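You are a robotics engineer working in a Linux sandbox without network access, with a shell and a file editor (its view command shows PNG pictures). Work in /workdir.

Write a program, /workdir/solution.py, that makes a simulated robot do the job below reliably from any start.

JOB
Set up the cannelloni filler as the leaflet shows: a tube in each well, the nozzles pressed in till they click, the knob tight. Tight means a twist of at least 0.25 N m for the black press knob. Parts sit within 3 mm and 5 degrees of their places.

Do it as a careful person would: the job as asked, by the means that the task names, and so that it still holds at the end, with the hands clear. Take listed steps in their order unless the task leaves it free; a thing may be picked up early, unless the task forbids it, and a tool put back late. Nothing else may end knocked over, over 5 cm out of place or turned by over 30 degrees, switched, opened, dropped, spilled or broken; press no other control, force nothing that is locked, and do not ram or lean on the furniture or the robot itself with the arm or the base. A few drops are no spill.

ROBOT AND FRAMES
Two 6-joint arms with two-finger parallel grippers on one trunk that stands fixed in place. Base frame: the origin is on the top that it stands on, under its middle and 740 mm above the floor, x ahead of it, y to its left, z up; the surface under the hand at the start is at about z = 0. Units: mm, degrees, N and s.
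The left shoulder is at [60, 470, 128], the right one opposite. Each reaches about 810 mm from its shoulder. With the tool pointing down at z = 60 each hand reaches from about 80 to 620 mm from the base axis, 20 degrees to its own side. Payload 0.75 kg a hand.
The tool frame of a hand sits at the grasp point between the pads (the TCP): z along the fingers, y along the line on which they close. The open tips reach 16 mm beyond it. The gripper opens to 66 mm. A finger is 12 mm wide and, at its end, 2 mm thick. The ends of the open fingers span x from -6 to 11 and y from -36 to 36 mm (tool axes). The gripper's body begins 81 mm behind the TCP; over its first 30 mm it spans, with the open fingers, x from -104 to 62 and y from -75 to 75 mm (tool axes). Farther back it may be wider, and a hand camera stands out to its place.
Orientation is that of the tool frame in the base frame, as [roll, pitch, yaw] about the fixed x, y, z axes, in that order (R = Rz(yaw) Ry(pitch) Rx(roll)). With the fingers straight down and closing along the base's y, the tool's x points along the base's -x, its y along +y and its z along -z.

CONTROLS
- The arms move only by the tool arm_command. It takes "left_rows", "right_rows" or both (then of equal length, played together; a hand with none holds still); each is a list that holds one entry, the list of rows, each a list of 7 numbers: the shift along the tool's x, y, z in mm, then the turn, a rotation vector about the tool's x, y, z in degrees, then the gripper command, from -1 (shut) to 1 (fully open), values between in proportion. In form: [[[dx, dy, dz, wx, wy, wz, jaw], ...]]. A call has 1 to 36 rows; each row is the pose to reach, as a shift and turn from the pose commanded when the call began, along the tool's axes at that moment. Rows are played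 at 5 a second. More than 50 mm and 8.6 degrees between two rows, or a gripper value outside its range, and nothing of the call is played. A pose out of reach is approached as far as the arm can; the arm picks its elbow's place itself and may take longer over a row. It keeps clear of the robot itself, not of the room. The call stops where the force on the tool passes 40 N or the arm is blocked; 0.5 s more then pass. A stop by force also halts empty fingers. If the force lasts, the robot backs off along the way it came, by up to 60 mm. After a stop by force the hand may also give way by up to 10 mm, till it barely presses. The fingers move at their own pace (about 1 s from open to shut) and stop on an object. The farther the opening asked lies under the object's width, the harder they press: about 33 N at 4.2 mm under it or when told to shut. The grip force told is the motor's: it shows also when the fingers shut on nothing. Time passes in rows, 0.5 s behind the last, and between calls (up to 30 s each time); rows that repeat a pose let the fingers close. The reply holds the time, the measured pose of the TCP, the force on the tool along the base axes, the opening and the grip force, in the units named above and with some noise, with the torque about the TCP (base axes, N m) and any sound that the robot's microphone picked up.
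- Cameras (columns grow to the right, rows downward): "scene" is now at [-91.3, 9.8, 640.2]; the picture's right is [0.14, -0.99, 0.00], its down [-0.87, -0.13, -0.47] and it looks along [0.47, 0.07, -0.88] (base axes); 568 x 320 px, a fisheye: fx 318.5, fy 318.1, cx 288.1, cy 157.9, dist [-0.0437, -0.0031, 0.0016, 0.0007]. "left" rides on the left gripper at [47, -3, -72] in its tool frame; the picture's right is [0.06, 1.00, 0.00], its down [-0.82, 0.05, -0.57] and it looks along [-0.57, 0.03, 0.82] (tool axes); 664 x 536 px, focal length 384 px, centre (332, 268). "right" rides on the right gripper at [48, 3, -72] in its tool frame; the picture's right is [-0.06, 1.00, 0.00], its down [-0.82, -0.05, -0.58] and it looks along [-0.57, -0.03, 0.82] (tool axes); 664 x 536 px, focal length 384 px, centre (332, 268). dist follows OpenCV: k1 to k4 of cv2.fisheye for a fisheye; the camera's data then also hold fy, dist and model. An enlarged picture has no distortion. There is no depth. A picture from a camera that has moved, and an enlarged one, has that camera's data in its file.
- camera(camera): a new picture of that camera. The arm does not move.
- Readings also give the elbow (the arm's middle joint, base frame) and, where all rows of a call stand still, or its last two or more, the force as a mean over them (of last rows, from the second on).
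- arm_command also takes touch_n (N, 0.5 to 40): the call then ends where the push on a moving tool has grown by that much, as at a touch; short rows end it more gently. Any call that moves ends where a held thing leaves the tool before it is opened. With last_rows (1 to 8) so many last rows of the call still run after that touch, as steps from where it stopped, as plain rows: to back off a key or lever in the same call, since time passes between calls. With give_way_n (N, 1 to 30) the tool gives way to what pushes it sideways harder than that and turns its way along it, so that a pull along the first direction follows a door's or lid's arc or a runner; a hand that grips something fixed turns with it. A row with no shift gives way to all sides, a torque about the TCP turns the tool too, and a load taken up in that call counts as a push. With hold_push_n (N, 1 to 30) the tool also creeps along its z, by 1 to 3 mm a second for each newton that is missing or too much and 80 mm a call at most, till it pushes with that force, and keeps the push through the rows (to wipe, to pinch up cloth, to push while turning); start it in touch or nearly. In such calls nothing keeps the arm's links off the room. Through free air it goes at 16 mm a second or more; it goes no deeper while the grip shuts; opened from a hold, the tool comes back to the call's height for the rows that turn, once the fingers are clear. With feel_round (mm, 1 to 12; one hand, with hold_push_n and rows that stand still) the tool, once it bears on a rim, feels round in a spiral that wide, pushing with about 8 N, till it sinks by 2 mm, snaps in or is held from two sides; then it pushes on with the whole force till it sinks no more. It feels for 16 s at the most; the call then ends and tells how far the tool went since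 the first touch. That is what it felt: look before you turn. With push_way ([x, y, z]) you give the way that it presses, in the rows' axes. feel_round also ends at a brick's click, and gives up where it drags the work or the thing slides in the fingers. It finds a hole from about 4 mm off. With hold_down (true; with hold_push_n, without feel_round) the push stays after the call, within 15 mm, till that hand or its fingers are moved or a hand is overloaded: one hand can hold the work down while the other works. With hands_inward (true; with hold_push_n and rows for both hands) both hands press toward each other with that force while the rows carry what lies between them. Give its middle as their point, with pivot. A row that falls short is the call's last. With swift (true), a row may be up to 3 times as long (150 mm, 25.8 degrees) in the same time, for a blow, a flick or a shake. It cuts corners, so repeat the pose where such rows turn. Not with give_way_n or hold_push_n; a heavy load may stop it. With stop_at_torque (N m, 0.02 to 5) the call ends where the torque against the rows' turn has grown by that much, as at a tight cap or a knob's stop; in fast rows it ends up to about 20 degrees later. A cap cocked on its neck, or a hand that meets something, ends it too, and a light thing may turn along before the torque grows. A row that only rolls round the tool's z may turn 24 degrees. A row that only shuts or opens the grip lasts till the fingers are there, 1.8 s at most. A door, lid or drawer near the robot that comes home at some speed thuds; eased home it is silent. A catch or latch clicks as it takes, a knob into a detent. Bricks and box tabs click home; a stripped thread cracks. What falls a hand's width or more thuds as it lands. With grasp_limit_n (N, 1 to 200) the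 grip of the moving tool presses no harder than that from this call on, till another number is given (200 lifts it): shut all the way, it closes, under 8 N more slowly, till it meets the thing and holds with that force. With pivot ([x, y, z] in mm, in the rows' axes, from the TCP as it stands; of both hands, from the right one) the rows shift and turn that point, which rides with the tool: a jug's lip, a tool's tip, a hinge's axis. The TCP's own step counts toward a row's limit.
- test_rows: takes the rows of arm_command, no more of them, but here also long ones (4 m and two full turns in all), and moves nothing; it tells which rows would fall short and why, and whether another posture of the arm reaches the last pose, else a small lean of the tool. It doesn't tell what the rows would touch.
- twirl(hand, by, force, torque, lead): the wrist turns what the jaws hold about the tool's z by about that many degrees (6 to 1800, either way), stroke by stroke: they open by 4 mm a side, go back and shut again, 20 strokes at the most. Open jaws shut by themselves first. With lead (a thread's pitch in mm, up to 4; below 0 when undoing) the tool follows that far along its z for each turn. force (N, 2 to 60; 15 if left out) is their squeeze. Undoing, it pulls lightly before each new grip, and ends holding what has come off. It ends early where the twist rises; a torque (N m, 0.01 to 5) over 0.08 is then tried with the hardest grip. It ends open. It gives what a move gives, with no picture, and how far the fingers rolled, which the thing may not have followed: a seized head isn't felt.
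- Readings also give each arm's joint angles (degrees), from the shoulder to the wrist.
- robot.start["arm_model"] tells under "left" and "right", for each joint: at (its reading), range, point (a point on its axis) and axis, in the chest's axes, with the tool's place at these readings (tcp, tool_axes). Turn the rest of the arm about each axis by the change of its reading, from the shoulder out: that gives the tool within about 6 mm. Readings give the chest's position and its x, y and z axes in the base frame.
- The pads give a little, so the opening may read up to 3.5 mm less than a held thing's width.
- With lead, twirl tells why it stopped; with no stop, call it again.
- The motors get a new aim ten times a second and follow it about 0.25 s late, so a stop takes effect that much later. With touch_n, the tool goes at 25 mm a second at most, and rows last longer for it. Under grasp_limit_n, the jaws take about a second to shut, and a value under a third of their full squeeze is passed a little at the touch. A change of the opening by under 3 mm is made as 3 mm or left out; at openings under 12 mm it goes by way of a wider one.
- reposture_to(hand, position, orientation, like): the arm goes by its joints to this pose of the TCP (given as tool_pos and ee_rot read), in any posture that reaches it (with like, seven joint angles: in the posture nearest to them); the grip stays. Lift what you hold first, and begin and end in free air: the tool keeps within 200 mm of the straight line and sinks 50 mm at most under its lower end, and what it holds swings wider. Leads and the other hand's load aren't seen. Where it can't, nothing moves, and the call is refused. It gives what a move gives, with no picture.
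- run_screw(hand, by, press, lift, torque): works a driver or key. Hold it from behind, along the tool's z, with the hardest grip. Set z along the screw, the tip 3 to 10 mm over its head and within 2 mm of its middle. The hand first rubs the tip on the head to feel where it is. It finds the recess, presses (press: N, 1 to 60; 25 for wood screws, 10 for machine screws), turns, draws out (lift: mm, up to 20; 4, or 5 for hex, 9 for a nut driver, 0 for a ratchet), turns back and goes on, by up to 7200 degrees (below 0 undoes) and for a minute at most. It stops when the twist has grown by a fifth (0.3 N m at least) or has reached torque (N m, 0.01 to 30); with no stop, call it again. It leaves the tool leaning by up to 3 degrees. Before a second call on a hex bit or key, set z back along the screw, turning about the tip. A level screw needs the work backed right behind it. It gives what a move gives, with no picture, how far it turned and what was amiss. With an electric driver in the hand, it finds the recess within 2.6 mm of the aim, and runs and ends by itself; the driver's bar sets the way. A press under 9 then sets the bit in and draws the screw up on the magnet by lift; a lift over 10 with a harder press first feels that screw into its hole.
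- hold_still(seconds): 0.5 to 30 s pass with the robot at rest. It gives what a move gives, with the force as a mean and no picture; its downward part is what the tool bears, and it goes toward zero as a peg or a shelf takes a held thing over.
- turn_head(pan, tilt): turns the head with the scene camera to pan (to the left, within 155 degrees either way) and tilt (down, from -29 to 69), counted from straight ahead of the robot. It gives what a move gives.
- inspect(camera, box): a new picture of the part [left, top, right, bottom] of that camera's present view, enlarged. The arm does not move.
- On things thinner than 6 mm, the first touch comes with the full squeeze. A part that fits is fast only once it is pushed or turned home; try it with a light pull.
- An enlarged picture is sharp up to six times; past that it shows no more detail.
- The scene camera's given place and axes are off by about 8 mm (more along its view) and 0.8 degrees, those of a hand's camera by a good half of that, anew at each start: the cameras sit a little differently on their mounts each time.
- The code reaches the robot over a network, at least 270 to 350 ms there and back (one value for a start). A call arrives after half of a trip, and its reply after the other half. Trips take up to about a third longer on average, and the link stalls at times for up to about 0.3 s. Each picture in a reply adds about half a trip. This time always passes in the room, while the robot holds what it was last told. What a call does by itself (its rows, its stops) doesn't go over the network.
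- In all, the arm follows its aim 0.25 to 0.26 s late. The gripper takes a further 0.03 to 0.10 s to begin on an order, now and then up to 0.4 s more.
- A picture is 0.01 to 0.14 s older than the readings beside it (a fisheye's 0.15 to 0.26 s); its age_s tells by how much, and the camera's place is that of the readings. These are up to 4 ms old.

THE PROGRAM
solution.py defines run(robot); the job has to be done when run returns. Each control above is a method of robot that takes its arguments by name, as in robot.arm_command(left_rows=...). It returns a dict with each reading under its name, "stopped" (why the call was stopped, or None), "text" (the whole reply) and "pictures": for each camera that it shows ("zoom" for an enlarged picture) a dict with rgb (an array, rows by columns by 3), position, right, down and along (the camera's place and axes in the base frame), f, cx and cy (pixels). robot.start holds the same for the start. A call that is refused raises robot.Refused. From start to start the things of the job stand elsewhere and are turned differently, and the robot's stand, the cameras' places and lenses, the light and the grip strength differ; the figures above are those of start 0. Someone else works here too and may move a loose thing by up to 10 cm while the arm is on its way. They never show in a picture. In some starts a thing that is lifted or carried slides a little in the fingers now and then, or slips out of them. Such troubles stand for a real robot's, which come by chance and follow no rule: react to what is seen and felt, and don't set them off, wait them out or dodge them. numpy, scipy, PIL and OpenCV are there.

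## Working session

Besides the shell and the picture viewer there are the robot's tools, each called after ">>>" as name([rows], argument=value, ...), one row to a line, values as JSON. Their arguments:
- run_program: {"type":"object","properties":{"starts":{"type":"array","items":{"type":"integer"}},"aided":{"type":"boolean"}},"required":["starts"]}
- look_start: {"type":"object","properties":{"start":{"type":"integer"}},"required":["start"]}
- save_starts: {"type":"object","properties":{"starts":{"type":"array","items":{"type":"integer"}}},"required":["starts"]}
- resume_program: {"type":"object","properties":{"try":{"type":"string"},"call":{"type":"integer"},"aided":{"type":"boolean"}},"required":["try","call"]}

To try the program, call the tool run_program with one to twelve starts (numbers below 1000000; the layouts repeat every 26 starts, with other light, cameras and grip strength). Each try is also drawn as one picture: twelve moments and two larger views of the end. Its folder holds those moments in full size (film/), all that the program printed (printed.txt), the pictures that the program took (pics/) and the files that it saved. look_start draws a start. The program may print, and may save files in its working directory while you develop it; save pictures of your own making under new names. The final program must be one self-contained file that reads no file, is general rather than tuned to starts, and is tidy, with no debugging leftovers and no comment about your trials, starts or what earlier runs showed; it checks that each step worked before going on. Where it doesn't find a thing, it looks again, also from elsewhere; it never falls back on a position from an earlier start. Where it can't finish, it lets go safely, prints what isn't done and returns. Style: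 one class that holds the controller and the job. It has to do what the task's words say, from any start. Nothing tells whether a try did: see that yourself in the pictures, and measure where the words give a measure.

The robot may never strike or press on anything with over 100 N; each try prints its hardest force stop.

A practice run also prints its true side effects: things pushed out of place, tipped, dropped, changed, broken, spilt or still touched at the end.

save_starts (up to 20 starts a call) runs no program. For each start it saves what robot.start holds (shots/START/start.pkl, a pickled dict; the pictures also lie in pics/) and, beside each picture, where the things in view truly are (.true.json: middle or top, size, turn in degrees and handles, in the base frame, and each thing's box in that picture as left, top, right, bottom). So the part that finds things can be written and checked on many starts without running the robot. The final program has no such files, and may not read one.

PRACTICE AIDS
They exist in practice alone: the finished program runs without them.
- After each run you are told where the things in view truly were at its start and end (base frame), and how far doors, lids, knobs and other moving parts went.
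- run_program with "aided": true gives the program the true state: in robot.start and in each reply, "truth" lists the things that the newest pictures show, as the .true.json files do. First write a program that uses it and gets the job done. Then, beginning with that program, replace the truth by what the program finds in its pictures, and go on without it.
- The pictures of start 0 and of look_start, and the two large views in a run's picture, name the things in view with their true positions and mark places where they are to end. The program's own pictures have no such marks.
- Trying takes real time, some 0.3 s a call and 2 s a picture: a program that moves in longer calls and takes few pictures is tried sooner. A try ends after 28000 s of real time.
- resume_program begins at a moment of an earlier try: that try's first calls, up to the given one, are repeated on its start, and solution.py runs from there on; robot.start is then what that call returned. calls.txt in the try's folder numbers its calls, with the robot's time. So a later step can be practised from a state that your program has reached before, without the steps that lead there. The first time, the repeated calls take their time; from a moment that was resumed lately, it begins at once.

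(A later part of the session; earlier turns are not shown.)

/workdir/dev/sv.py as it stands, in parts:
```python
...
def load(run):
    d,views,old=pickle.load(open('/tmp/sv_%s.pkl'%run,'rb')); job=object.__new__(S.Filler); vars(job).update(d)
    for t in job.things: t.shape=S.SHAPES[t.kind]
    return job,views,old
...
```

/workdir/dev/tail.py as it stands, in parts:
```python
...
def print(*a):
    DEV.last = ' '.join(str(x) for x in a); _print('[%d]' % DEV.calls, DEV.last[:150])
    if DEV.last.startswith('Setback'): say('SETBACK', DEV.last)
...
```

```bash
cd /workdir; cmp solution.py dev/final_v2.py && echo same; cat dev/tail.py; ls src; sed -n 620,646p solution.py; cat dev/ed.py; cat dev/sheet.py; cat dev/lg.sh dev/ev.sh
```

```text
same


# ======== DEV ONLY
import os, pickle, time, traceback, re
np.set_printoptions(precision=1, suppress=True, linewidth=200)
DEV = Record(calls=0, n=0, log=None, truth={}, ctx='')
def say(*a):
    DEV.log.write('%3d %s\n' % (DEV.calls, ' '.join(str(x) for x in a))); DEV.log.flush()
DEV.drop_in = None; DROP = {}; DEV.drops = Counter()
DEV.last = ''; _print = print
def print(*a):
    DEV.last = ' '.join(str(x) for x in a); _print('[%d]' % DEV.calls, DEV.last[:150])
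    if DEV.last.startswith('Setback'): say('SETBACK', DEV.last)
class Proxy:
    def __init__(s, robot): s.r = robot; s.start = robot.start; s.Refused = robot.Refused; os.makedirs('tape', exist_ok=True); pickle.dump(robot.start, open('tape/0000.pkl', 'wb'))
    def __getattr__(s, name):
        def call(**kw):
            if name == 'arm_command' and DEV.drop_in is not None:
                key = next(k for k in kw if k.endswith('_rows')); rows = kw[key][0]; n = DEV.drop_in
                if len(rows) > n:
                    DEV.drop_in = None; say('DROP', DEV.drop_kind, 'row', n)
                    jaw = min(1, 2 * (PARTS[DEV.drop_kind].width + 14) / 66 - 1)
                    n = min(n, 33); rows = (rows + [rows[-1]] * 3)[:n + 3]
                    call(**{key: [rows[:n] + [row[:6] + [jaw] for row in rows[n:]]]})
                    r = dict(call(**{key: [[[0, 0, 0, 0, 0, 0, jaw]] * 3]})); r['stopped'] = 'let go for a test'
                    return r
                DEV.drop_in -= len(rows)
            r = getattr(s.r, name)(**kw); DEV.calls += 1
            pickle.dump((DEV.calls, name, kw, r), open('tape/%04d.pkl' % DEV.calls, 'wb'))
            extra = [l for l in r['text'].split('\n') if not re.match(r'(time|left_|right_|chest|head pan|taken$|.*stops so far|.* joints allow|.* times; it has)', l)]
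            if extra or r['stopped']: say('  TEXT', name, r['stopped'], ' | '.join(extra)[:600])
            if 'leant' in r['text']: print('LEANT', [l for l in extra if 'leant' in l][0])
            if r.get('truth'): DEV.truth = r['truth']
            return r
        return call
def name_of(shape): return next((k for k in SHAPES if SHAPES[k] is shape), 'fingers' if shape.hulls else 'disc')
def overlay(view, shape, fit, guess, tag):
    im = (255 * (view.rgb / 255.) ** .75).astype(np.uint8)
    for pose, c, r in ((guess, (255, 255, 0), 0), (fit.pose, (255, 0, 255), 1)):
        for u in project(view, apply(pose, outline(view, shape, pose)[:, :3]))[0]: cv2.circle(im, tuple(int(x) for x in u.round()), r, c, -1)
    DEV.n += 1; label = '%03d_%d_%s_%s' % (DEV.calls, DEV.n, tag, name_of(shape))
    cv2.putText(im, '%s %.2f %d' % (label, fit.share, fit.count), (4, im.shape[0] - 8), 0, .6, (255, 255, 0), 2)
    cv2.imwrite('ov/%s.jpg' % label, im[..., ::-1])
    say('  fit', tag, name_of(shape), 'share %.2f n %d' % (fit.share, fit.count), fit.change)
def _wrap_fit(f):
    def g(view, shape, guess, *a, **k):
        fit = f(view, shape, guess, *a, **k); who = traceback.extract_stack()[-2].name
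        if who not in ('on_table', '<genexpr>', 'sightings', 'locate', 'table_fits', '<listcomp>', 'seated', 'perched') and not (who == 'refit' and view.rgb.shape[0] == 568): overlay(view, shape, fit, guess, who)
        return fit
    return g
locate, refine = _wrap_fit(locate), _wrap_fit(refine)
class Dev(Filler):
    def send(self, arm, orders, **o):
        before = arm.order
        try: super().send(arm, orders, **o)
        finally:
            h = arm.hand; who = [f.name for f in traceback.extract_stack()[-6:-1] if f.name not in ('follow', 'send', '_')][-2:]
            say('/'.join(who), h[0], len(orders), 'pad', apply(self.tool(arm), PAD), 'err', apply(self.tool(arm), PAD) - apply(self.tool(arm, arm.goal), PAD), 'dq', np.array2string(self.joints(arm) - arm.goal, precision=2),
                'F', np.array(self.reply[h + '_ft_force']), 'w', self.width(arm), self.reply[h + '_finger_force'])
            pickle.dump(dict(call=DEV.calls, hand=h, who=who, before=before, order=arm.order, read=self.reading(arm), way=arm.way, held=arm.held and arm.held.kind,
                             wrench=self.reply[h + '_ft_force'] + self.reply[h + '_wrist_torque']), DEV.servo); DEV.servo.flush()
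    def lift(self, arm):
        k = arm.held.kind
        if traceback.extract_stack()[-2].name == 'pick' and DEV.drops[k] < DROP.get(k, (0, 0))[1] and DEV.dice.random() < DROP[k][0]:
            DEV.drop_kind = k; DEV.drop_in = int(DEV.dice.integers(3, 22) if DEV.dice.random() < 0.6 else DEV.dice.integers(22, 48)); DEV.drops[k] += 1
        super().lift(arm)
    def measure_anchor(self, view, anchor):
        k = next((a.held.kind for a in self.arms if a.held), None)
        if k in HOVER and not DEV.drops['hover', k] and DEV.dice.random() < HOVER[k]: DEV.drops['hover', k] = 1; DEV.drop_kind = k; DEV.drop_in = 0
        return super().measure_anchor(view, anchor)
    def let_go(self, arm):
        DEV.drop_in = None; super().let_go(arm)
    def holds(self, arm, thing):
        return super().holds(arm, thing) and self.reply[arm.hand + '_finger_force'] > 0.5 if DROP else super().holds(arm, thing)
    def discover(self, views, kinds, *a, **k):
        n = len(self.things); t = time.process_time(); super().discover(views, kinds, *a, **k)
        for th in self.things[n:] if self.ready else []: say('FOUND', th.kind, apply(th.pose, th.shape.middle), 'tilt %.0f' % tilt_of(th.pose), traceback.extract_stack()[-2].name, '%.0fs' % (time.process_time() - t))
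    def search(self, views=None):
        super().search(views)
        if self.ready: say('TRUTH', *['%s%s t%s' % (t['name'].split()[-1][:3], np.array(t['centre']).astype(int), t.get('tilt')) for t in DEV.truth or [] if t['name'].split()[-1] in self.lost])
    def restate_order(self, arm):
        super().restate_order(arm); say('restate', arm.hand, self.reply[arm.hand + '_joint angles'])
    def calibrate(self):
        super().calibrate()
        if self.evidence: a = self.evidence[-1].arm; say('  calib', self.base.pose[:2, 3], a.offset, a.stand, untwist(inverse(CAMERA_MOUNT[a.hand]) @ a.mount))
    def skew(self, d):
        v = super().skew(d); say('  skew %.1f' % v); return v
    def plan(self, kind):
        t = time.process_time(); p = super().plan(kind)
        say('PLAN', kind, '%.1fs' % (time.process_time() - t), p and (p.arm.hand, p.thing.pose[:3, 3], 'tilt %.0f' % (180 - tilt_of(p.grip)), 'cost %.1f' % p.cost, 'slot' if p.slot is not None else 'RELAY', (p.slot if p.slot is not None else p.spot)[:3, 3]))
        return p
    def early_plan(self, kind):
        t = time.process_time(); p = super().early_plan(kind)
        if p: say('EARLY', p.thing.kind, '%.1fs' % (time.process_time() - t), p.arm.hand, p.thing.pose[:3, 3], 'tilt %.0f' % (180 - tilt_of(p.grip)), 'cost %.1f' % p.cost, p.spot[:3, 3])
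        return p
    def survey(self, views=None):
        v = super().survey(views); say('SURVEY', *['%s%s' % (t.kind[:3], apply(t.pose, t.shape.middle).round().astype(int)) for t in self.things if not t.placed]); return v
    def recover(self):
        say('RECOVER', DEV.last)
        super().recover()
    def roll(self, arm, angle, step, **o):
        super().roll(arm, angle, step, **o); say('   >> roll %.0f' % angle, 'q3 %.1f q6 %.1f' % tuple(self.reading(arm)[[2, 5]]), 'tilt %.1f' % (180 - tilt_of(self.tool(arm))), 'T', self.reply[arm.hand + '_wrist_torque'][2])
    def take(self, kind):
        d = dict(vars(self)); d.pop('robot'); d.pop('reply'); d.pop('prepare', None)
        things = [t.shape for t in self.things]
        for t in self.things: t.shape = None
        pickle.dump(d, open('ck/%d.pkl' % DEV.calls, 'wb'))
        for t, s in zip(self.things, things): t.shape = s
        say('ADVANCE', kind, 'cpu %.0f' % time.process_time(), 'wall %.0f' % (time.time() - DEV.t0))
        super().take(kind)
def run(robot):
    os.makedirs('ov', exist_ok=True); os.makedirs('ck', exist_ok=True); DEV.log = open('log.txt', 'w'); DEV.servo = open('servo.pkl', 'wb'); DEV.t0 = time.time()
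    job = Dev(Proxy(robot)); DEV.dice = np.random.default_rng(SEED + int(robot.start['pictures']['scene']['rgb'].sum()) if 'scene' in (robot.start.get('pictures') or {}) else SEED)
    try:
        if RESUME:
            vars(job).update(pickle.load(open('/workdir/runs/%s/ck/%d.pkl' % RESUME, 'rb'))); DEV.calls = RESUME[1]
            for t in job.things: t.shape = SHAPES[t.kind]
            job.ready = True
        job.work()
    except Exception:
        say(traceback.format_exc()); print('FAILED at call', DEV.calls, traceback.format_exc().split('\n')[-2])
    print('placed', sum(t.placed for t in job.things), 'cpu %.0f wall %.0f' % (time.process_time(), time.time() - DEV.t0))
def _finder(name):
    f = getattr(Filler, name)
    def g(self, view, kind, *a):
        fits = f(self, view, kind, *a); good = [x for x in fits if x.quality > 0.3 and not self.collides(SHAPES[kind], x.pose)]
        if good and kind in self.lost: say('  CAND', name, kind, *['%s t%.0f sh%.2f n%d q%.2f;' % (apply(x.pose, SHAPES[kind].middle).round().astype(int), tilt_of(x.pose), x.share, x.count, x.quality) for x in good])
        return fits
    setattr(Dev, name, g)
for _n in ('on_table', 'seated', 'perched'): _finder(_n)
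SKIP = (); SEED = 0; HOVER = {}
_remaining = Filler.remaining
Dev.remaining = lambda self, kind: 0 if kind in SKIP else _remaining(self, kind)
1_geometry.py
2_vision.py
3_arm.py
4_see.py
5_job.py

# ---- The job.

STEPS = ('tube', 'sleeve', 'disc', 'nozzle', 'barrel', 'piston', 'knob')
FIXTURES = ('base', 'leaflet', 'block')
LARGE_FIRST = ('disc', 'piston', 'barrel', 'tube', 'sleeve', 'nozzle', 'knob')

# height, aside: where the pads hold the part. width: its width there. slack: how much wider the
# fingers open for it. tilts: leans of the hand from the part's axis, the best first. force: of the grip.
# on: the part that its place is measured from. seat: the height of its foot in that place (the knob's:
# where its thread begins). entry: the height at which it meets what guides it there.
PARTS = {
    'tube': Record(height=76, aside=0, width=28, slack=16, tilts=(30, 22, 38, 45, 12, 55, -50), force=7,
                   on='base', seat=14, entry=WELL_TOP),
    'sleeve': Record(height=87, aside=0, width=28, slack=16, tilts=(45, 50, 40, 56), force=15,
                     on='base', seat=14, entry=ROD_TOP),
    'disc': Record(height=21, aside=0, width=32, slack=18, tilts=(30, 24, 35, 18, 42, -25, -35), force=200,
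                   on='base', seat=110, entry=ROD_TOP),
    'nozzle': Record(height=39, aside=0, width=24, slack=14, tilts=(33, 39, 45, 52, -52), force=200,
                     on='disc', seat=90, entry=118),
    'barrel': Record(height=42, aside=69, width=4.2, slack=22, tilts=(10, 0, 20, -10, 30), force=200,
                     on='disc', seat=118, entry=125),
    'piston': Record(height=31, aside=0, width=30, slack=18, tilts=(25, 18, 32, 10, 40, -20, -30), force=200,
                     on='base', seat=140, entry=ROD_TOP),
    'knob': Record(height=12, aside=0, width=40, slack=16, tilts=(18, 10, 26, 0, -15), force=200,
                   on='piston', seat=187, entry=ROD_TOP),
}
def sub(path, a, b, n=1):
    path={'g':'src/1_geometry.py','v':'src/2_vision.py','a':'src/3_arm.py','s':'src/4_see.py','j':'src/5_job.py','t':'dev/tail.py'}.get(path,path)
    s=open('/workdir/'+path).read(); assert s.count(a)>=1,(path,a); open('/workdir/'+path,'w').write(s.replace(a,b) if n==0 else s.replace(a,b,n))
def method(path, name, text):
    "replace a method (or top-level function) whole"
    import re
    path={'g':'src/1_geometry.py','v':'src/2_vision.py','a':'src/3_arm.py','s':'src/4_see.py','j':'src/5_job.py','t':'dev/tail.py'}.get(path,path)
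    s=open('/workdir/'+path).read()
    m=re.search(r'^(    |)def %s\(.*\n(?:(?:\1 .*|)\n)*'%name,s,re.M); assert m,name
    tail=m.group(0)[len(m.group(0).rstrip('\n')):]
    open('/workdir/'+path,'w').write(s[:m.start()]+(text.strip('\n')+tail if text.strip() else '')+s[m.end():])
import sys,glob,cv2,os,numpy as np
run,a,b,cols,w=sys.argv[1],*map(int,sys.argv[2:6]); out=sys.argv[6]
ims=[]
for f in sorted(glob.glob('/workdir/runs/%s/pics/*.png'%run)):
    n=os.path.basename(f)
    if a<=int(n[:3])<=b:
        im=cv2.resize(cv2.imread(f),(w,int(w*.8)),interpolation=cv2.INTER_AREA); cv2.putText(im,n[:-4],(4,im.shape[0]-8),0,.6,(0,255,255),2); ims.append(im)
ims+=[ims[0]*0]*(-len(ims)%cols)
cv2.imwrite('/workdir/v/'+out,np.vstack([np.hstack(ims[i:i+cols]) for i in range(0,len(ims),cols)]))
#!/bin/bash
# lg.sh run from to : compact log
awk -v a=$2 -v b=$3 '$1+0>=a && $1+0<=b' /workdir/runs/$1/log.txt | sed -E 's/ dq \[[^]]*\]//; s/  +/ /g; s/\[ /[/g; s/ \]/]/g; s/array//g' | cut -c1-${4:-170}
#!/bin/bash
# ev.sh run [from to]: events
awk -v a=${2:-0} -v b=${3:-99999} '$1+0>=a && $1+0<=b' /workdir/runs/$1/log.txt | grep -E "DROP|SETBACK|FOUND|RELAY|EARLY|${PAT:-xxxx}" | sed -E 's/  +/ /g; s/\[ /[/g; s/ \]/]/g; s/array//g; s/Setback: //' | cut -c1-${4:-200}
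```

```bash
cd /workdir && python - <<'E'
import json,glob,os
t={int(l.split()[0]):l.split()[1] for l in open('runs/054_start219/calls.txt')}
for f in sorted(glob.glob('runs/054_start219/pics/*.json')):
    n=int(os.path.basename(f)[:3])
    if n and 480<float(t.get(n,0))<1080:
        d=json.load(open(f))
        print(os.path.basename(f),t[n],[round(x) for x in d.get('position',d.get('pos',[0]))])
E
cat runs/054_start219/pics/012_left.json; ls runs | tail -40
```

```text
206_right.json 499.1 [336, -106, 185]
209_right.json 506.5 [353, -134, 216]
213_left.json 511.5 [441, 222, 159]
220_left.json 523.6 [452, 242, 138]
222_left.json 526.8 [320, -92, 332]
230_left.json 542.7 [317, -91, 232]
233_left.json 549.9 [301, -74, 269]
238_right.json 559.1 [481, -430, 79]
243_right.json 567.6 [475, -464, 68]
245_right.json 577.0 [329, -142, 260]
260_right.json 606.9 [336, -167, 252]
262_right.json 611.6 [393, -481, 151]
268_right.json 623.0 [373, -482, 133]
270_right.json 626.9 [430, -181, 182]
281_right.json 655.5 [455, -202, 169]
284_right.json 661.0 [459, -282, 78]
289_right.json 674.9 [490, -298, 67]
292_right.json 678.7 [277, -120, 269]
302_right.json 695.3 [256, -128, 259]
304_right.json 698.2 [188, -75, 146]
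310_right.json 711.9 [188, -75, 122]
312_right.json 715.9 [184, 42, 123]
321_left.json 735.0 [229, 91, 85]
327_left.json 755.2 [201, 74, 73]
330_left.json 759.9 [370, -55, 262]
348_left.json 796.8 [374, -28, 249]
351_right.json 802.5 [85, -346, 144]
357_right.json 821.0 [86, -344, 124]
359_right.json 823.3 [185, 42, 123]
367_left.json 846.8 [236, 97, 74]
375_left.json 862.7 [211, 69, 64]
378_left.json 868.0 [324, -38, 260]
390_left.json 894.2 [326, -15, 254]
394_right.json 905.0 [447, -82, 145]
399_right.json 913.2 [442, -75, 123]
402_right.json 920.6 [169, 29, 133]
411_left.json 939.5 [233, 98, 74]
416_left.json 952.3 [203, 75, 63]
418_left.json 957.9 [273, -61, 265]
429_left.json 974.3 [252, -47, 259]
433_right.json 983.5 [293, -464, 175]
435_zoom.json 987.4 [-91, 0, 640]
436_zoom.json 987.7 [-91, 0, 640]
437_zoom.json 995.3 [-91, 0, 640]
439_right.json 997.2 [339, -472, 178]
447_right.json 1016.3 [329, -469, 155]
450_right.json 1020.6 [365, -154, 342]
457_right.json 1031.6 [368, -149, 251]
458_right.json 1038.7 [368, -149, 251]
462_right.json 1045.0 [309, -98, 343]
465_right.json 1054.4 [412, -279, 164]
474_zoom.json 1067.6 [-91, 0, 640]
475_zoom.json 1068.0 [-91, 0, 640]
476_zoom.json 1073.7 [-91, 0, 640]
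478_right.json 1079.4 [406, -253, 169]
{"position": [249.1, -15.7, 301.0], "right": [-0.403, 0.8534, -0.3306], "down": [0.727, 0.518, 0.4507], "along": [0.5559, -0.0587, -0.8292], "f": 384.1, "cx": 332.0, "cy": 268.0, "age_s": 0.035}044_start159
051_start1005
051_start1024
051_start1033
051_start1037
051_start1073
051_start1076
051_start1079
051_start1081
051_start1082
051_start1101
051_start1106
051_start155
052_start200
052_start201
052_start202
052_start203
052_start204
052_start205
052_start206
052_start207
052_start208
052_start209
052_start210
052_start211
053_start202
053_start204
053_start206
054_start212
054_start213
054_start214
054_start215
054_start216
054_start217
054_start218
054_start219
054_start220
054_start221
054_start222
054_start223
```

```bash
cd /workdir && sed -n 416,431p runs/054_start219/calls.txt; python - <<'E'
import cv2,numpy as np
ims=[]
for n in ['418_left','429_left','450_right','462_right']:
    im=cv2.imread('runs/054_start219/pics/%s.png'%n); im=(255*(im/255.)**.8).astype(np.uint8); cv2.putText(im,n,(4,528),0,.7,(0,255,255),2); ims.append(im)
cv2.imwrite('v/s219.jpg',np.vstack([np.hstack(ims[:2]),np.hstack(ims[2:])]))
E
cat > dev/probe.py <<'E'
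def run(robot):
    print(robot.start['text'])
    r = robot.camera(camera='scene')
    for t in r.get('truth') or []:
        if 'nozzle' in t['name']: print(t)
E
cp dev/probe.py solution.py
```

```text
416 952.3 s arm_command
417 957.6 s arm_command
418 957.9 s camera
419 959.9 s arm_command
420 961.9 s arm_command
421 963.7 s arm_command
422 966.1 s arm_command
423 967.5 s arm_command
424 968.6 s reposture_to
425 971.9 s arm_command
426 973.0 s reposture_to
427 973.3 s inspect
428 973.8 s inspect
429 974.3 s inspect
430 979.1 s arm_command
431 979.4 s camera
```

View /workdir/v/s219.jpg

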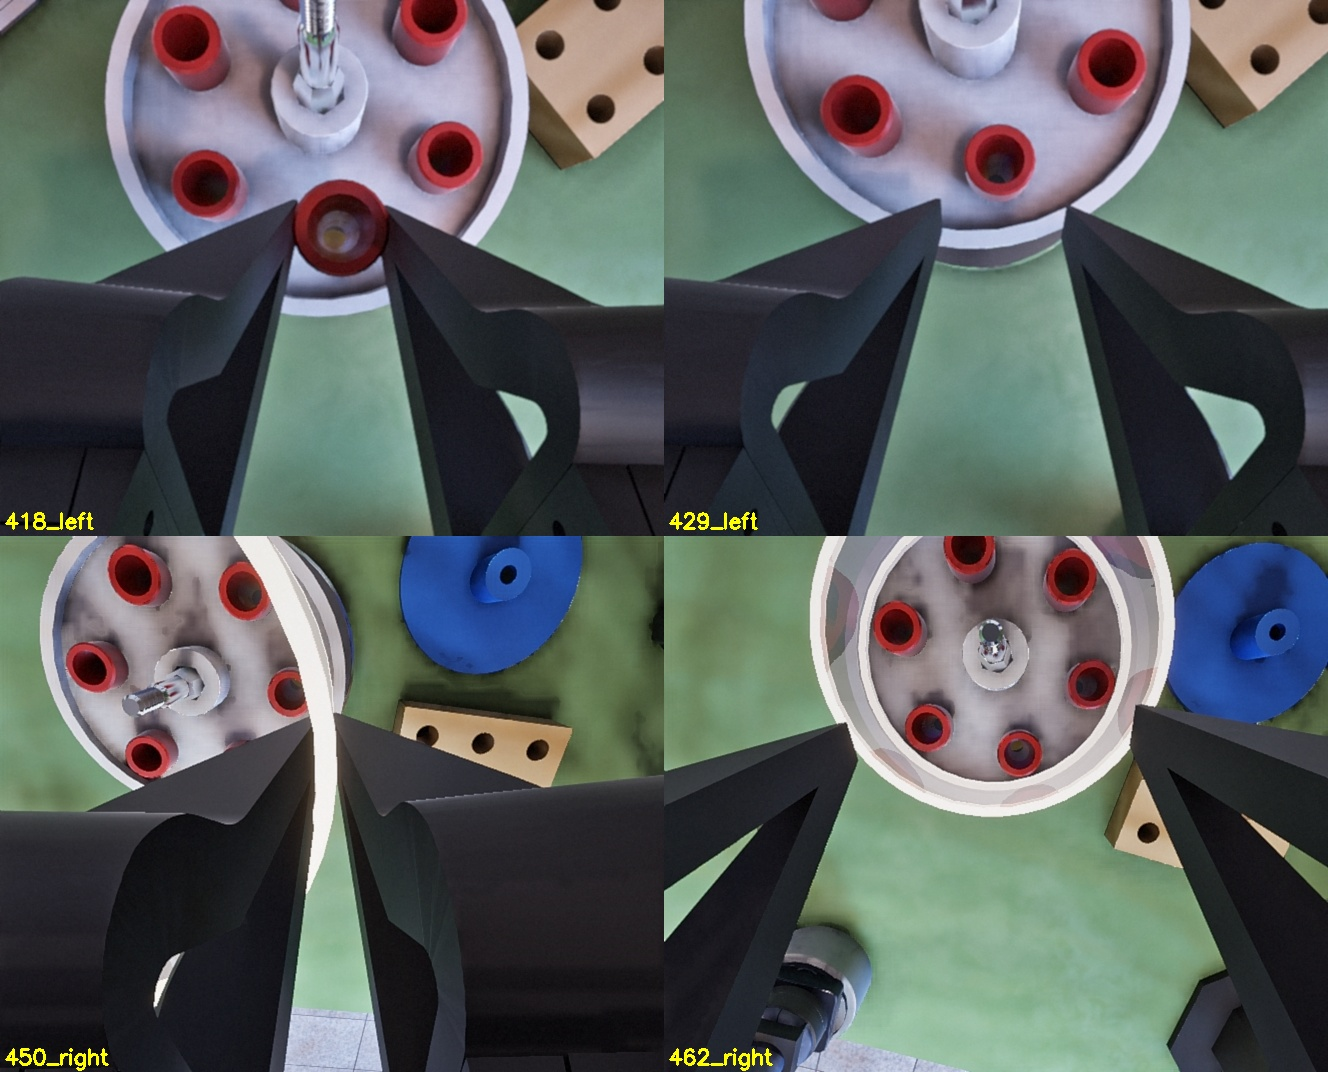

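```bash
cd /workdir && sed -n 385,445p runs/054_start219/calls.txt | tr '\n' ';'; echo; wc -l runs/054_start219/calls.txt; ls runs/054_start219/pics/*.png | xargs -n1 basename | tr '\n' ' '; echo; grep -E "camera|inspect" runs/054_start219/calls.txt | awk '{printf "%s:%s ", $1, substr($4,1,1)}'
```

```text
385 886.3 s arm_command;386 889.5 s arm_command;387 889.9 s camera;388 893.4 s arm_command;389 893.8 s inspect;390 894.2 s inspect;391 894.7 s inspect;392 902.5 s arm_command;393 902.8 s camera;394 905.0 s arm_command;395 907.0 s arm_command;396 908.5 s arm_command;397 909.9 s arm_command;398 911.3 s arm_command;399 913.2 s arm_command;400 915.2 s arm_command;401 915.5 s camera;402 920.6 s arm_command;403 925.0 s arm_command;404 925.3 s camera;405 928.6 s arm_command;406 930.0 s arm_command;407 931.8 s arm_command;408 937.2 s arm_command;409 938.7 s arm_command;410 939.0 s camera;411 939.5 s camera;412 941.4 s arm_command;413 943.6 s arm_command;414 945.7 s arm_command;415 946.0 s camera;416 952.3 s arm_command;417 957.6 s arm_command;418 957.9 s camera;419 959.9 s arm_command;420 961.9 s arm_command;421 963.7 s arm_command;422 966.1 s arm_command;423 967.5 s arm_command;424 968.6 s reposture_to;425 971.9 s arm_command;426 973.0 s reposture_to;427 973.3 s inspect;428 973.8 s inspect;429 974.3 s inspect;430 979.1 s arm_command;431 979.4 s camera;432 981.5 s arm_command;433 983.5 s arm_command;434 985.4 s arm_command;435 987.4 s arm_command;436 987.7 s camera;437 995.3 s arm_command;438 995.6 s camera;439 997.2 s arm_command;440 998.6 s arm_command;441 1000.5 s arm_command;442 1002.7 s arm_command;443 1004.9 s arm_command;444 1010.4 s arm_command;445 1013.2 s arm_command;
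569 runs/054_start219/calls.txt
000_left.png 000_right.png 000_scene.png 007_zoom.png 008_zoom.png 009_zoom.png 012_left.png 017_left.png 020_left.png 022_left.png 027_left.png 029_left.png 033_right.png 036_right.png 038_right.png 041_right.png 046_right.png 048_right.png 052_right.png 059_right.png 063_right.png 070_right.png 073_right.png 077_right.png 083_right.png 087_right.png 094_right.png 097_right.png 101_left.png 106_left.png 109_left.png 116_left.png 120_left.png 122_left.png 128_left.png 131_left.png 138_left.png 141_left.png 145_left.png 151_left.png 153_left.png 161_left.png 164_left.png 167_left.png 172_left.png 174_left.png 180_left.png 183_left.png 186_right.png 193_right.png 195_right.png 206_right.png 209_right.png 213_left.png 220_left.png 222_left.png 230_left.png 233_left.png 238_right.png 243_right.png 245_right.png 260_right.png 262_right.png 268_right.png 270_right.png 281_right.png 284_right.png 289_right.png 292_right.png 302_right.png 304_right.png 310_right.png 312_right.png 321_left.png 327_left.png 330_left.png 348_left.png 351_right.png 357_right.png 359_right.png 367_left.png 375_left.png 378_left.png 390_left.png 394_right.png 399_right.png 402_right.png 411_left.png 416_left.png 418_left.png 429_left.png 433_right.png 435_zoom.png 436_zoom.png 437_zoom.png 439_right.png 447_right.png 450_right.png 457_right.png 458_right.png 462_right.png 465_right.png 474_zoom.png 475_zoom.png 476_zoom.png 478_right.png 484_right.png 486_right.png 494_right.png 502_right.png 505_right.png 507_right.png 513_right.png 515_right.png 521_right.png 524_right.png 527_right.png 540_right.png 550_right.png 560_right.png 571_right.png 581_right.png 592_right.png 603_right.png 616_right.png 
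6:i 7:i 8:i 10:c 13:c 15:c 17:c 20:c 22:c 25:c 27:c 29:c 31:c 34:c 36:c 39:c 44:c 47:c 53:c 56:c 59:c 64:c 67:c 73:c 76:c 79:c 84:c 86:c 93:c 96:c 98:c 103:c 106:c 112:c 115:c 118:c 124:c 126:c 133:c 136:c 138:c 143:c 145:c 150:c 153:c 156:c 162:c 164:c 174:c 177:c 180:c 187:c 189:c 196:c 199:c 203:c 208:c 210:c 224:c 226:c 231:c 233:c 244:c 246:c 251:c 254:c 263:c 265:c 271:c 273:c 281:c 287:c 290:c 307:c 310:c 315:c 317:c 325:c 332:c 335:c 347:c 350:c 355:c 358:c 366:c 371:c 373:c 384:c 387:c 389:i 390:i 391:i 393:c 401:c 404:c 410:c 411:c 415:c 418:c 427:i 428:i 429:i 431:c 436:c 438:c 446:c 454:c 457:c 459:c 464:c 466:c 472:c 475:c 478:c 490:c 500:c 510:c 520:c 530:c 540:c 551:c 564:c 
```

```bash
cd /workdir && sed -n 372,385p runs/054_start219/calls.txt; cat > dev/probe.py <<'E'
def run(robot):
    print([l for l in robot.start['text'].split('\n') if l.startswith(('left_tool', 'left_ft', 'left_grip', 'heard', 'time'))], robot.start.get('heard'))
    for cam in ('left', 'scene'):
        r = robot.camera(camera=cam)
        for t in r.get('truth') or []:
            if 'nozzle' in t['name'] and 'block' not in t['name']: print(cam, {k: v for k, v in t.items() if k not in ('box', 'size')})
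E
cp dev/probe.py solution.py
```

```text
372 858.7 s arm_command
373 859.0 s camera
374 860.9 s arm_command
375 862.7 s arm_command
376 864.7 s arm_command
377 866.4 s arm_command
378 868.0 s arm_command
379 869.6 s arm_command
380 871.3 s arm_command
381 872.7 s arm_command
382 874.4 s arm_command
383 876.7 s arm_command
384 877.0 s camera
385 886.3 s arm_command
```

>>> resume_program(try="054_start219", call=384, aided=true)

```text
start 219: the program ran to its end; ended at 878 s after 2 calls; force stops 0; side effects: none; picture: runs/055_start219/film.png
truly, at the start (base frame, mm): cannelloni tube middle [395.0, 92.0, 45.0], turned 134.0 degrees; cannelloni tube middle [248.0, 336.0, 45.0], turned -177.0 degrees; cannelloni tube middle [84.0, 318.0, 45.0], turned -72.0 degrees; cannelloni tube middle [335.0, 344.0, 45.0], turned -42.0 degrees; cannelloni tube middle [262.0, 159.0, 45.0], turned -154.0 degrees; cannelloni tube middle [71.0, 165.0, 45.0], turned 177.0 degrees; black spacer sleeve middle [128.0, 194.0, 48.0], turned -10.0 degrees; white nozzle disc middle [458.0, 248.0, 15.0], turned -2.0 degrees; clear barrel middle [242.0, -520.0, 28.0], turned 111.0 degrees; blue piston middle [406.0, -271.0, 20.0], turned -97.0 degrees; red nozzle middle [360.0, -488.0, 10.0], turned -173.0 degrees; red nozzle middle [467.0, -112.0, 10.0], turned -52.0 degrees; red nozzle middle [95.0, -285.0, 10.0], turned 81.0 degrees; red nozzle middle [135.0, -47.0, 10.0], turned 155.0 degrees; red nozzle middle [420.0, -557.0, 10.0], turned -115.0 degrees; red nozzle middle [574.0, -361.0, 10.0], turned -32.0 degrees
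truly, at the end (base frame, mm): cannelloni tube middle [282.0, -116.0, 59.0], turned -72.0 degrees; cannelloni tube middle [282.0, -64.0, 59.0], turned -123.0 degrees; white nozzle disc middle [326.0, -90.0, 125.0], turned -90.0 degrees; clear barrel middle [242.0, -520.0, 28.0], turned 111.0 degrees; blue piston middle [406.0, -271.0, 20.0], turned -97.0 degrees; red nozzle middle [369.0, -115.0, 111.0], turned -46.0 degrees; red nozzle middle [282.0, -65.0, 113.0], turned 125.0 degrees; red nozzle middle [326.0, -40.0, 111.0], turned 92.0 degrees; red nozzle middle [369.0, -65.0, 111.0], turned 70.0 degrees; red nozzle middle [326.0, -140.0, 111.0], turned -61.0 degrees; red nozzle middle [282.0, -115.0, 111.0], turned -143.0 degrees; black press knob middle [397.0, -426.0, 10.0], turned 44.0 degrees; filler foot middle [325.0, -90.0, 99.0], turned -90.0 degrees; nozzle block middle [265.0, -290.0, 17.0], turned -90.0 degrees; leaflet middle [629.0, -90.0, 133.0], turned -90.0 degrees
[] None
left {'name': 'white nozzle disc', 'centre': [326.0, -90.0, 125.0], 'yaw': -90.0, 'tilt': 0, 'foot_top_z': [110.0, 140.0]}
left {'name': 'red nozzle', 'centre': [369.0, -115.0, 111.0], 'yaw': -46.0, 'tilt': 0, 'foot_top_z': [90.0, 133.0]}
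left {'name': 'red nozzle', 'centre': [282.0, -65.0, 113.0], 'yaw': 125.0, 'tilt': 0, 'foot_top_z': [91.0, 134.0]}
left {'name': 'red nozzle', 'centre': [326.0, -40.0, 111.0], 'yaw': 92.0, 'tilt': 0, 'foot_top_z': [90.0, 133.0]}
left {'name': 'red nozzle', 'centre': [369.0, -65.0, 111.0], 'yaw': 70.0, 'tilt': 0, 'foot_top_z': [90.0, 133.0]}
left {'name': 'red nozzle', 'centre': [326.0, -140.0, 111.0], 'yaw': -61.0, 'tilt': 0, 'foot_top_z': [90.0, 133.0]}
left {'name': 'red nozzle', 'centre': [282.0, -115.0, 111.0], 'yaw': -143.0, 'tilt': 0, 'foot_top_z': [90.0, 133.0]}
scene {'name': 'white nozzle disc', 'centre': [326.0, -90.0, 125.0], 'yaw': -90.0, 'tilt': 0, 'foot_top_z': [110.0, 140.0]}
scene {'name': 'red nozzle', 'centre': [369.0, -115.0, 111.0], 'yaw': -46.0, 'tilt': 0, 'foot_top_z': [90.0, 133.0]}
scene {'name': 'red nozzle', 'centre': [282.0, -65.0, 113.0], 'yaw': 125.0, 'tilt': 0, 'foot_top_z': [91.0, 134.0]}
scene {'name': 'red nozzle', 'centre': [326.0, -40.0, 111.0], 'yaw': 92.0, 'tilt': 0, 'foot_top_z': [90.0, 133.0]}
scene {'name': 'red nozzle', 'centre': [369.0, -65.0, 111.0], 'yaw': 70.0, 'tilt': 0, 'foot_top_z': [90.0, 133.0]}
scene {'name': 'red nozzle', 'centre': [326.0, -140.0, 111.0], 'yaw': -61.0, 'tilt': 0, 'foot_top_z': [90.0, 133.0]}
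scene {'name': 'red nozzle', 'centre': [282.0, -115.0, 111.0], 'yaw': -143.0, 'tilt': 0, 'foot_top_z': [90.0, 133.0]}
```

```bash
cd /workdir && cat > dev/probe.py <<'E'
def run(robot):
    print({k: v for k, v in robot.start.items() if k not in ('pictures', 'truth', 'arm_model') and not k.startswith(('right', 'chest'))})
    for cam in ('left', 'scene'):
        r = robot.camera(camera=cam)
        for t in r.get('truth') or []:
            if 'disc' in t['name'] or 'red' in t['name'] and abs(t['centre'][0] - 282) < 9 and abs(t['centre'][1] + 65) < 9: print(cam, {k: v for k, v in t.items() if k not in ('box', 'size')})
E
cp dev/probe.py solution.py
```

```text
(no output)
```

>>> resume_program(try="054_start219", call=378, aided=true)

```text
start 219: the program ran to its end; ended at 869 s after 2 calls; force stops 0; side effects: can disc is still touched; can nozzle1 is still touched; picture: runs/056_start219/film.png
truly, at the start (base frame, mm): cannelloni tube middle [395.0, 92.0, 45.0], turned 134.0 degrees; cannelloni tube middle [248.0, 336.0, 45.0], turned -177.0 degrees; cannelloni tube middle [84.0, 318.0, 45.0], turned -72.0 degrees; cannelloni tube middle [335.0, 344.0, 45.0], turned -42.0 degrees; cannelloni tube middle [262.0, 159.0, 45.0], turned -154.0 degrees; cannelloni tube middle [71.0, 165.0, 45.0], turned 177.0 degrees; black spacer sleeve middle [128.0, 194.0, 48.0], turned -10.0 degrees; white nozzle disc middle [458.0, 248.0, 15.0], turned -2.0 degrees; clear barrel middle [242.0, -520.0, 28.0], turned 111.0 degrees; blue piston middle [406.0, -271.0, 20.0], turned -97.0 degrees; red nozzle middle [360.0, -488.0, 10.0], turned -173.0 degrees; red nozzle middle [467.0, -112.0, 10.0], turned -52.0 degrees; red nozzle middle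 [95.0, -285.0, 10.0], turned 81.0 degrees; red nozzle middle [135.0, -47.0, 10.0], turned 155.0 degrees; red nozzle middle [420.0, -557.0, 10.0], turned -115.0 degrees; red nozzle middle [574.0, -361.0, 10.0], turned -32.0 degrees
truly, at the end (base frame, mm): cannelloni tube middle [282.0, -116.0, 59.0], turned -72.0 degrees; cannelloni tube middle [282.0, -64.0, 59.0], turned -123.0 degrees; white nozzle disc middle [325.0, -90.0, 125.0], turned -90.0 degrees; clear barrel middle [242.0, -520.0, 28.0], turned 111.0 degrees; blue piston middle [406.0, -271.0, 20.0], turned -97.0 degrees; red nozzle middle [369.0, -115.0, 114.0], turned -46.0 degrees; red nozzle middle [282.0, -65.0, 110.0], turned 125.0 degrees; red nozzle middle [326.0, -40.0, 111.0], turned 92.0 degrees; red nozzle middle [369.0, -65.0, 113.0], turned 70.0 degrees; red nozzle middle [325.0, -140.0, 113.0], turned -62.0 degrees; red nozzle middle [282.0, -115.0, 111.0], turned -143.0 degrees; black press knob middle [397.0, -426.0, 10.0], turned 44.0 degrees; filler foot middle [325.0, -90.0, 99.0], turned -90.0 degrees; nozzle block middle [265.0, -290.0, 17.0], turned -90.0 degrees; leaflet middle [629.0, -90.0, 133.0], turned -90.0 degrees
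{'stopped': None, 'text': "time: 868.0\nleft_tool_pos: [270.7, -65.0, 135.8]\nleft_ee_rot: [-178.9, -35.4, -46.0]\nleft_ft_force: [0.5, 1.6, 16.0]\nleft_wrist_torque: [0.03, -0.18, 0.05]\nleft_grip_width: 22.4\nleft_finger_force: 32.8\nleft_joint angles: [74.3, 25.2, 0.0, 79.3, -23.8, 46.4, -139.3]\nleft_elbow: [109.0, 295.0, 374.1]\nright_tool_pos: [381.2, -418.8, 300.4]\nright_ee_rot: [179.9, 0.0, -179.7]\nright_ft_force: [6.5, 0.3, 2.1]\nright_wrist_torque: [0.01, -0.2, 0.01]\nright_grip_width: 33.3\nright_finger_force: 0.1\nright_joint angles: [9.0, -5.1, 0.0, 81.9, 0.1, 103.1, 8.7]\nright_elbow: [91.9, -465.0, 432.1]\nleft joints allow a turn about the tool's z of: [30.0, -310.0]\nchest position: [0.1, -0.1, 128.0]\nchest axes: [[1.0, 0.0, 0.0001], [0.0, 1.0, 0.0], [-0.0001, 0.0, 1.0]]\nhead pan, tilt: [-0.1, 61.9]", 'time': 868.0, 'left_tool_pos': [270.7, -65.0, 135.8], 'left_ee_rot': [-178.9, -35.4, -46.0], 'left_ft_force': [0.5, 1.6, 16.0], 'left_wrist_torque': [0.03, -0.18, 0.05], 'left_grip_width': 22.4, 'left_finger_force': 32.8, 'left_joint angles': [74.3, 25.2, 0.0, 79.3, -23.8, 46.4, -139.3], 'left_elbow': [109.0, 295.0, 374.1], "left joints allow a turn about the tool's z of": [30.0, -310.0], 'head pan, tilt': [-0.1, 61.9]}
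left {'name': 'white nozzle disc', 'centre': [325.0, -90.0, 125.0], 'yaw': -90.0, 'tilt': 2, 'foot_top_z': [106.0, 145.0]}
left {'name': 'red nozzle', 'centre': [282.0, -65.0, 110.0], 'yaw': 125.0, 'tilt': 0, 'foot_top_z': [89.0, 132.0]}
scene {'name': 'white nozzle disc', 'centre': [325.0, -90.0, 125.0], 'yaw': -90.0, 'tilt': 2, 'foot_top_z': [106.0, 145.0]}
scene {'name': 'red nozzle', 'centre': [282.0, -65.0, 110.0], 'yaw': 125.0, 'tilt': 0, 'foot_top_z': [89.0, 132.0]}
```

>>> resume_program(try="054_start219", call=379, aided=true)

```text
start 219: the program ran to its end; ended at 871 s after 2 calls; force stops 0; side effects: can disc is still touched; can nozzle1 is still touched; picture: runs/057_start219/film.png
truly, at the start (base frame, mm): cannelloni tube middle [395.0, 92.0, 45.0], turned 134.0 degrees; cannelloni tube middle [248.0, 336.0, 45.0], turned -177.0 degrees; cannelloni tube middle [84.0, 318.0, 45.0], turned -72.0 degrees; cannelloni tube middle [335.0, 344.0, 45.0], turned -42.0 degrees; cannelloni tube middle [262.0, 159.0, 45.0], turned -154.0 degrees; cannelloni tube middle [71.0, 165.0, 45.0], turned 177.0 degrees; black spacer sleeve middle [128.0, 194.0, 48.0], turned -10.0 degrees; white nozzle disc middle [458.0, 248.0, 15.0], turned -2.0 degrees; clear barrel middle [242.0, -520.0, 28.0], turned 111.0 degrees; blue piston middle [406.0, -271.0, 20.0], turned -97.0 degrees; red nozzle middle [360.0, -488.0, 10.0], turned -173.0 degrees; red nozzle middle [467.0, -112.0, 10.0], turned -52.0 degrees; red nozzle middle [95.0, -285.0, 10.0], turned 81.0 degrees; red nozzle middle [135.0, -47.0, 10.0], turned 155.0 degrees; red nozzle middle [420.0, -557.0, 10.0], turned -115.0 degrees; red nozzle middle [574.0, -361.0, 10.0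], turned -32.0 degrees
truly, at the end (base frame, mm): cannelloni tube middle [282.0, -116.0, 59.0], turned -72.0 degrees; cannelloni tube middle [282.0, -64.0, 59.0], turned -123.0 degrees; white nozzle disc middle [325.0, -90.0, 125.0], turned -90.0 degrees; clear barrel middle [242.0, -520.0, 28.0], turned 111.0 degrees; blue piston middle [406.0, -271.0, 20.0], turned -97.0 degrees; red nozzle middle [369.0, -116.0, 114.0], turned -46.0 degrees; red nozzle middle [282.0, -65.0, 110.0], turned 125.0 degrees; red nozzle middle [326.0, -40.0, 111.0], turned 92.0 degrees; red nozzle middle [369.0, -66.0, 113.0], turned 70.0 degrees; red nozzle middle [325.0, -140.0, 113.0], turned -62.0 degrees; red nozzle middle [282.0, -115.0, 111.0], turned -143.0 degrees; black press knob middle [397.0, -426.0, 10.0], turned 44.0 degrees; filler foot middle [325.0, -90.0, 99.0], turned -90.0 degrees; nozzle block middle [265.0, -290.0, 17.0], turned -90.0 degrees; leaflet middle [629.0, -90.0, 133.0], turned -90.0 degrees
{'stopped': None, 'text': "time: 869.6\nleft_tool_pos: [270.6, -65.0, 135.3]\nleft_ee_rot: [-178.7, -35.4, -46.3]\nleft_ft_force: [0.5, 0.1, 21.3]\nleft_wrist_torque: [0.04, -0.44, 0.12]\nleft_grip_width: 22.4\nleft_finger_force: 32.8\nleft_joint angles: [74.3, 25.2, 0.0, 79.4, -23.7, 46.3, -139.6]\nleft_elbow: [109.0, 295.0, 374.1]\nright_tool_pos: [381.2, -418.8, 300.4]\nright_ee_rot: [179.9, 0.0, -179.7]\nright_ft_force: [6.5, 0.3, 2.1]\nright_wrist_torque: [0.01, -0.2, 0.01]\nright_grip_width: 33.3\nright_finger_force: 0.1\nright_joint angles: [9.0, -5.1, 0.0, 81.9, 0.1, 103.1, 8.7]\nright_elbow: [91.9, -465.0, 432.1]\nleft joints allow a turn about the tool's z of: [30.0, -310.0]\nchest position: [0.1, -0.1, 128.0]\nchest axes: [[1.0, 0.0, 0.0002], [0.0, 1.0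, 0.0], [-0.0002, 0.0, 1.0]]\nhead pan, tilt: [-0.1, 61.9]\nheard: snap", 'time': 869.6, 'left_tool_pos': [270.6, -65.0, 135.3], 'left_ee_rot': [-178.7, -35.4, -46.3], 'left_ft_force': [0.5, 0.1, 21.3], 'left_wrist_torque': [0.04, -0.44, 0.12], 'left_grip_width': 22.4, 'left_finger_force': 32.8, 'left_joint angles': [74.3, 25.2, 0.0, 79.4, -23.7, 46.3, -139.6], 'left_elbow': [109.0, 295.0, 374.1], "left joints allow a turn about the tool's z of": [30.0, -310.0], 'head pan, tilt': [-0.1, 61.9], 'heard': 'snap'}
left {'name': 'white nozzle disc', 'centre': [325.0, -90.0, 125.0], 'yaw': -90.0, 'tilt': 2, 'foot_top_z': [106.0, 145.0]}
left {'name': 'red nozzle', 'centre': [282.0, -65.0, 110.0], 'yaw': 125.0, 'tilt': 1, 'foot_top_z': [88.0, 132.0]}
scene {'name': 'white nozzle disc', 'centre': [325.0, -90.0, 125.0], 'yaw': -90.0, 'tilt': 2, 'foot_top_z': [106.0, 145.0]}
scene {'name': 'red nozzle', 'centre': [282.0, -65.0, 110.0], 'yaw': 125.0, 'tilt': 1, 'foot_top_z': [88.0, 132.0]}
```

>>> resume_program(try="054_start219", call=380, aided=true)

```text
start 219: the program ran to its end; ended at 872 s after 2 calls; force stops 0; side effects: can disc is still touched; can nozzle1 is still touched; picture: runs/058_start219/film.png
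truly, at the start (base frame, mm): cannelloni tube middle [395.0, 92.0, 45.0], turned 134.0 degrees; cannelloni tube middle [248.0, 336.0, 45.0], turned -177.0 degrees; cannelloni tube middle [84.0, 318.0, 45.0], turned -72.0 degrees; cannelloni tube middle [335.0, 344.0, 45.0], turned -42.0 degrees; cannelloni tube middle [262.0, 159.0, 45.0], turned -154.0 degrees; cannelloni tube middle [71.0, 165.0, 45.0], turned 177.0 degrees; black spacer sleeve middle [128.0, 194.0, 48.0], turned -10.0 degrees; white nozzle disc middle [458.0, 248.0, 15.0], turned -2.0 degrees; clear barrel middle [242.0, -520.0, 28.0], turned 111.0 degrees; blue piston middle [406.0, -271.0, 20.0], turned -97.0 degrees; red nozzle middle [360.0, -488.0, 10.0], turned -173.0 degrees; red nozzle middle [467.0, -112.0, 10.0], turned -52.0 degrees; red nozzle middle [95.0, -285.0, 10.0], turned 81.0 degrees; red nozzle middle [135.0, -47.0, 10.0], turned 155.0 degrees; red nozzle middle [420.0, -557.0, 10.0], turned -115.0 degrees; red nozzle middle [574.0, -361.0, 10.0], turned -32.0 degrees
truly, at the end (base frame, mm): cannelloni tube middle [282.0, -116.0, 59.0], turned -72.0 degrees; cannelloni tube middle [282.0, -64.0, 59.0], turned -123.0 degrees; white nozzle disc middle [325.0, -90.0, 125.0], turned -91.0 degrees; clear barrel middle [242.0, -520.0, 28.0], turned 111.0 degrees; blue piston middle [406.0, -271.0, 20.0], turned -97.0 degrees; red nozzle middle [368.0, -116.0, 114.0], turned -47.0 degrees; red nozzle middle [282.0, -65.0, 110.0], turned 124.0 degrees; red nozzle middle [326.0, -40.0, 111.0], turned 92.0 degrees; red nozzle middle [369.0, -66.0, 113.0], turned 69.0 degrees; red nozzle middle [325.0, -140.0, 113.0], turned -62.0 degrees; red nozzle middle [282.0, -115.0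, 111.0], turned -143.0 degrees; black press knob middle [397.0, -426.0, 10.0], turned 44.0 degrees; filler foot middle [325.0, -90.0, 99.0], turned -90.0 degrees; nozzle block middle [265.0, -290.0, 17.0], turned -90.0 degrees; leaflet middle [629.0, -90.0, 133.0], turned -90.0 degrees
{'stopped': None, 'text': "time: 871.3\nleft_tool_pos: [270.9, -64.6, 135.8]\nleft_ee_rot: [-178.1, -35.3, -47.0]\nleft_ft_force: [0.6, -1.9, 2.3]\nleft_wrist_torque: [-0.09, -0.12, -0.14]\nleft_grip_width: 22.4\nleft_finger_force: 32.8\nleft_joint angles: [74.3, 25.2, 0.0, 79.3, -23.9, 46.6, -140.1]\nleft_elbow: [109.0, 295.0, 374.1]\nright_tool_pos: [381.2, -418.8, 300.4]\nright_ee_rot: [179.9, 0.0, -179.7]\nright_ft_force: [6.4, 0.3, 2.0]\nright_wrist_torque: [0.01, -0.2, 0.01]\nright_grip_width: 33.3\nright_finger_force: 0.1\nright_joint angles: [9.0, -5.1, 0.0, 81.9, 0.1, 103.1, 8.7]\nright_elbow: [91.9, -465.0, 432.1]\nleft joints allow a turn about the tool's z of: [30.0, -310.0]\nchest position: [0.1, -0.1, 128.0]\nchest axes: [[1.0, 0.0, 0.0], [0.0, 1.0, 0.0], [0.0, 0.0, 1.0]]\nhead pan, tilt: [-0.1, 61.9]", 'time': 871.3, 'left_tool_pos': [270.9, -64.6, 135.8], 'left_ee_rot': [-178.1, -35.3, -47.0], 'left_ft_force': [0.6, -1.9, 2.3], 'left_wrist_torque': [-0.09, -0.12, -0.14], 'left_grip_width': 22.4, 'left_finger_force': 32.8, 'left_joint angles': [74.3, 25.2, 0.0, 79.3, -23.9, 46.6, -140.1], 'left_elbow': [109.0, 295.0, 374.1], "left joints allow a turn about the tool's z of": [30.0, -310.0], 'head pan, tilt': [-0.1, 61.9]}
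left {'name': 'white nozzle disc', 'centre': [325.0, -90.0, 125.0], 'yaw': -91.0, 'tilt': 2, 'foot_top_z': [107.0, 144.0]}
left {'name': 'red nozzle', 'centre': [282.0, -65.0, 110.0], 'yaw': 124.0, 'tilt': 1, 'foot_top_z': [89.0, 132.0]}
scene {'name': 'white nozzle disc', 'centre': [325.0, -90.0, 125.0], 'yaw': -91.0, 'tilt': 2, 'foot_top_z': [107.0, 144.0]}
scene {'name': 'red nozzle', 'centre': [282.0, -65.0, 110.0], 'yaw': 124.0, 'tilt': 1, 'foot_top_z': [89.0, 132.0]}
```

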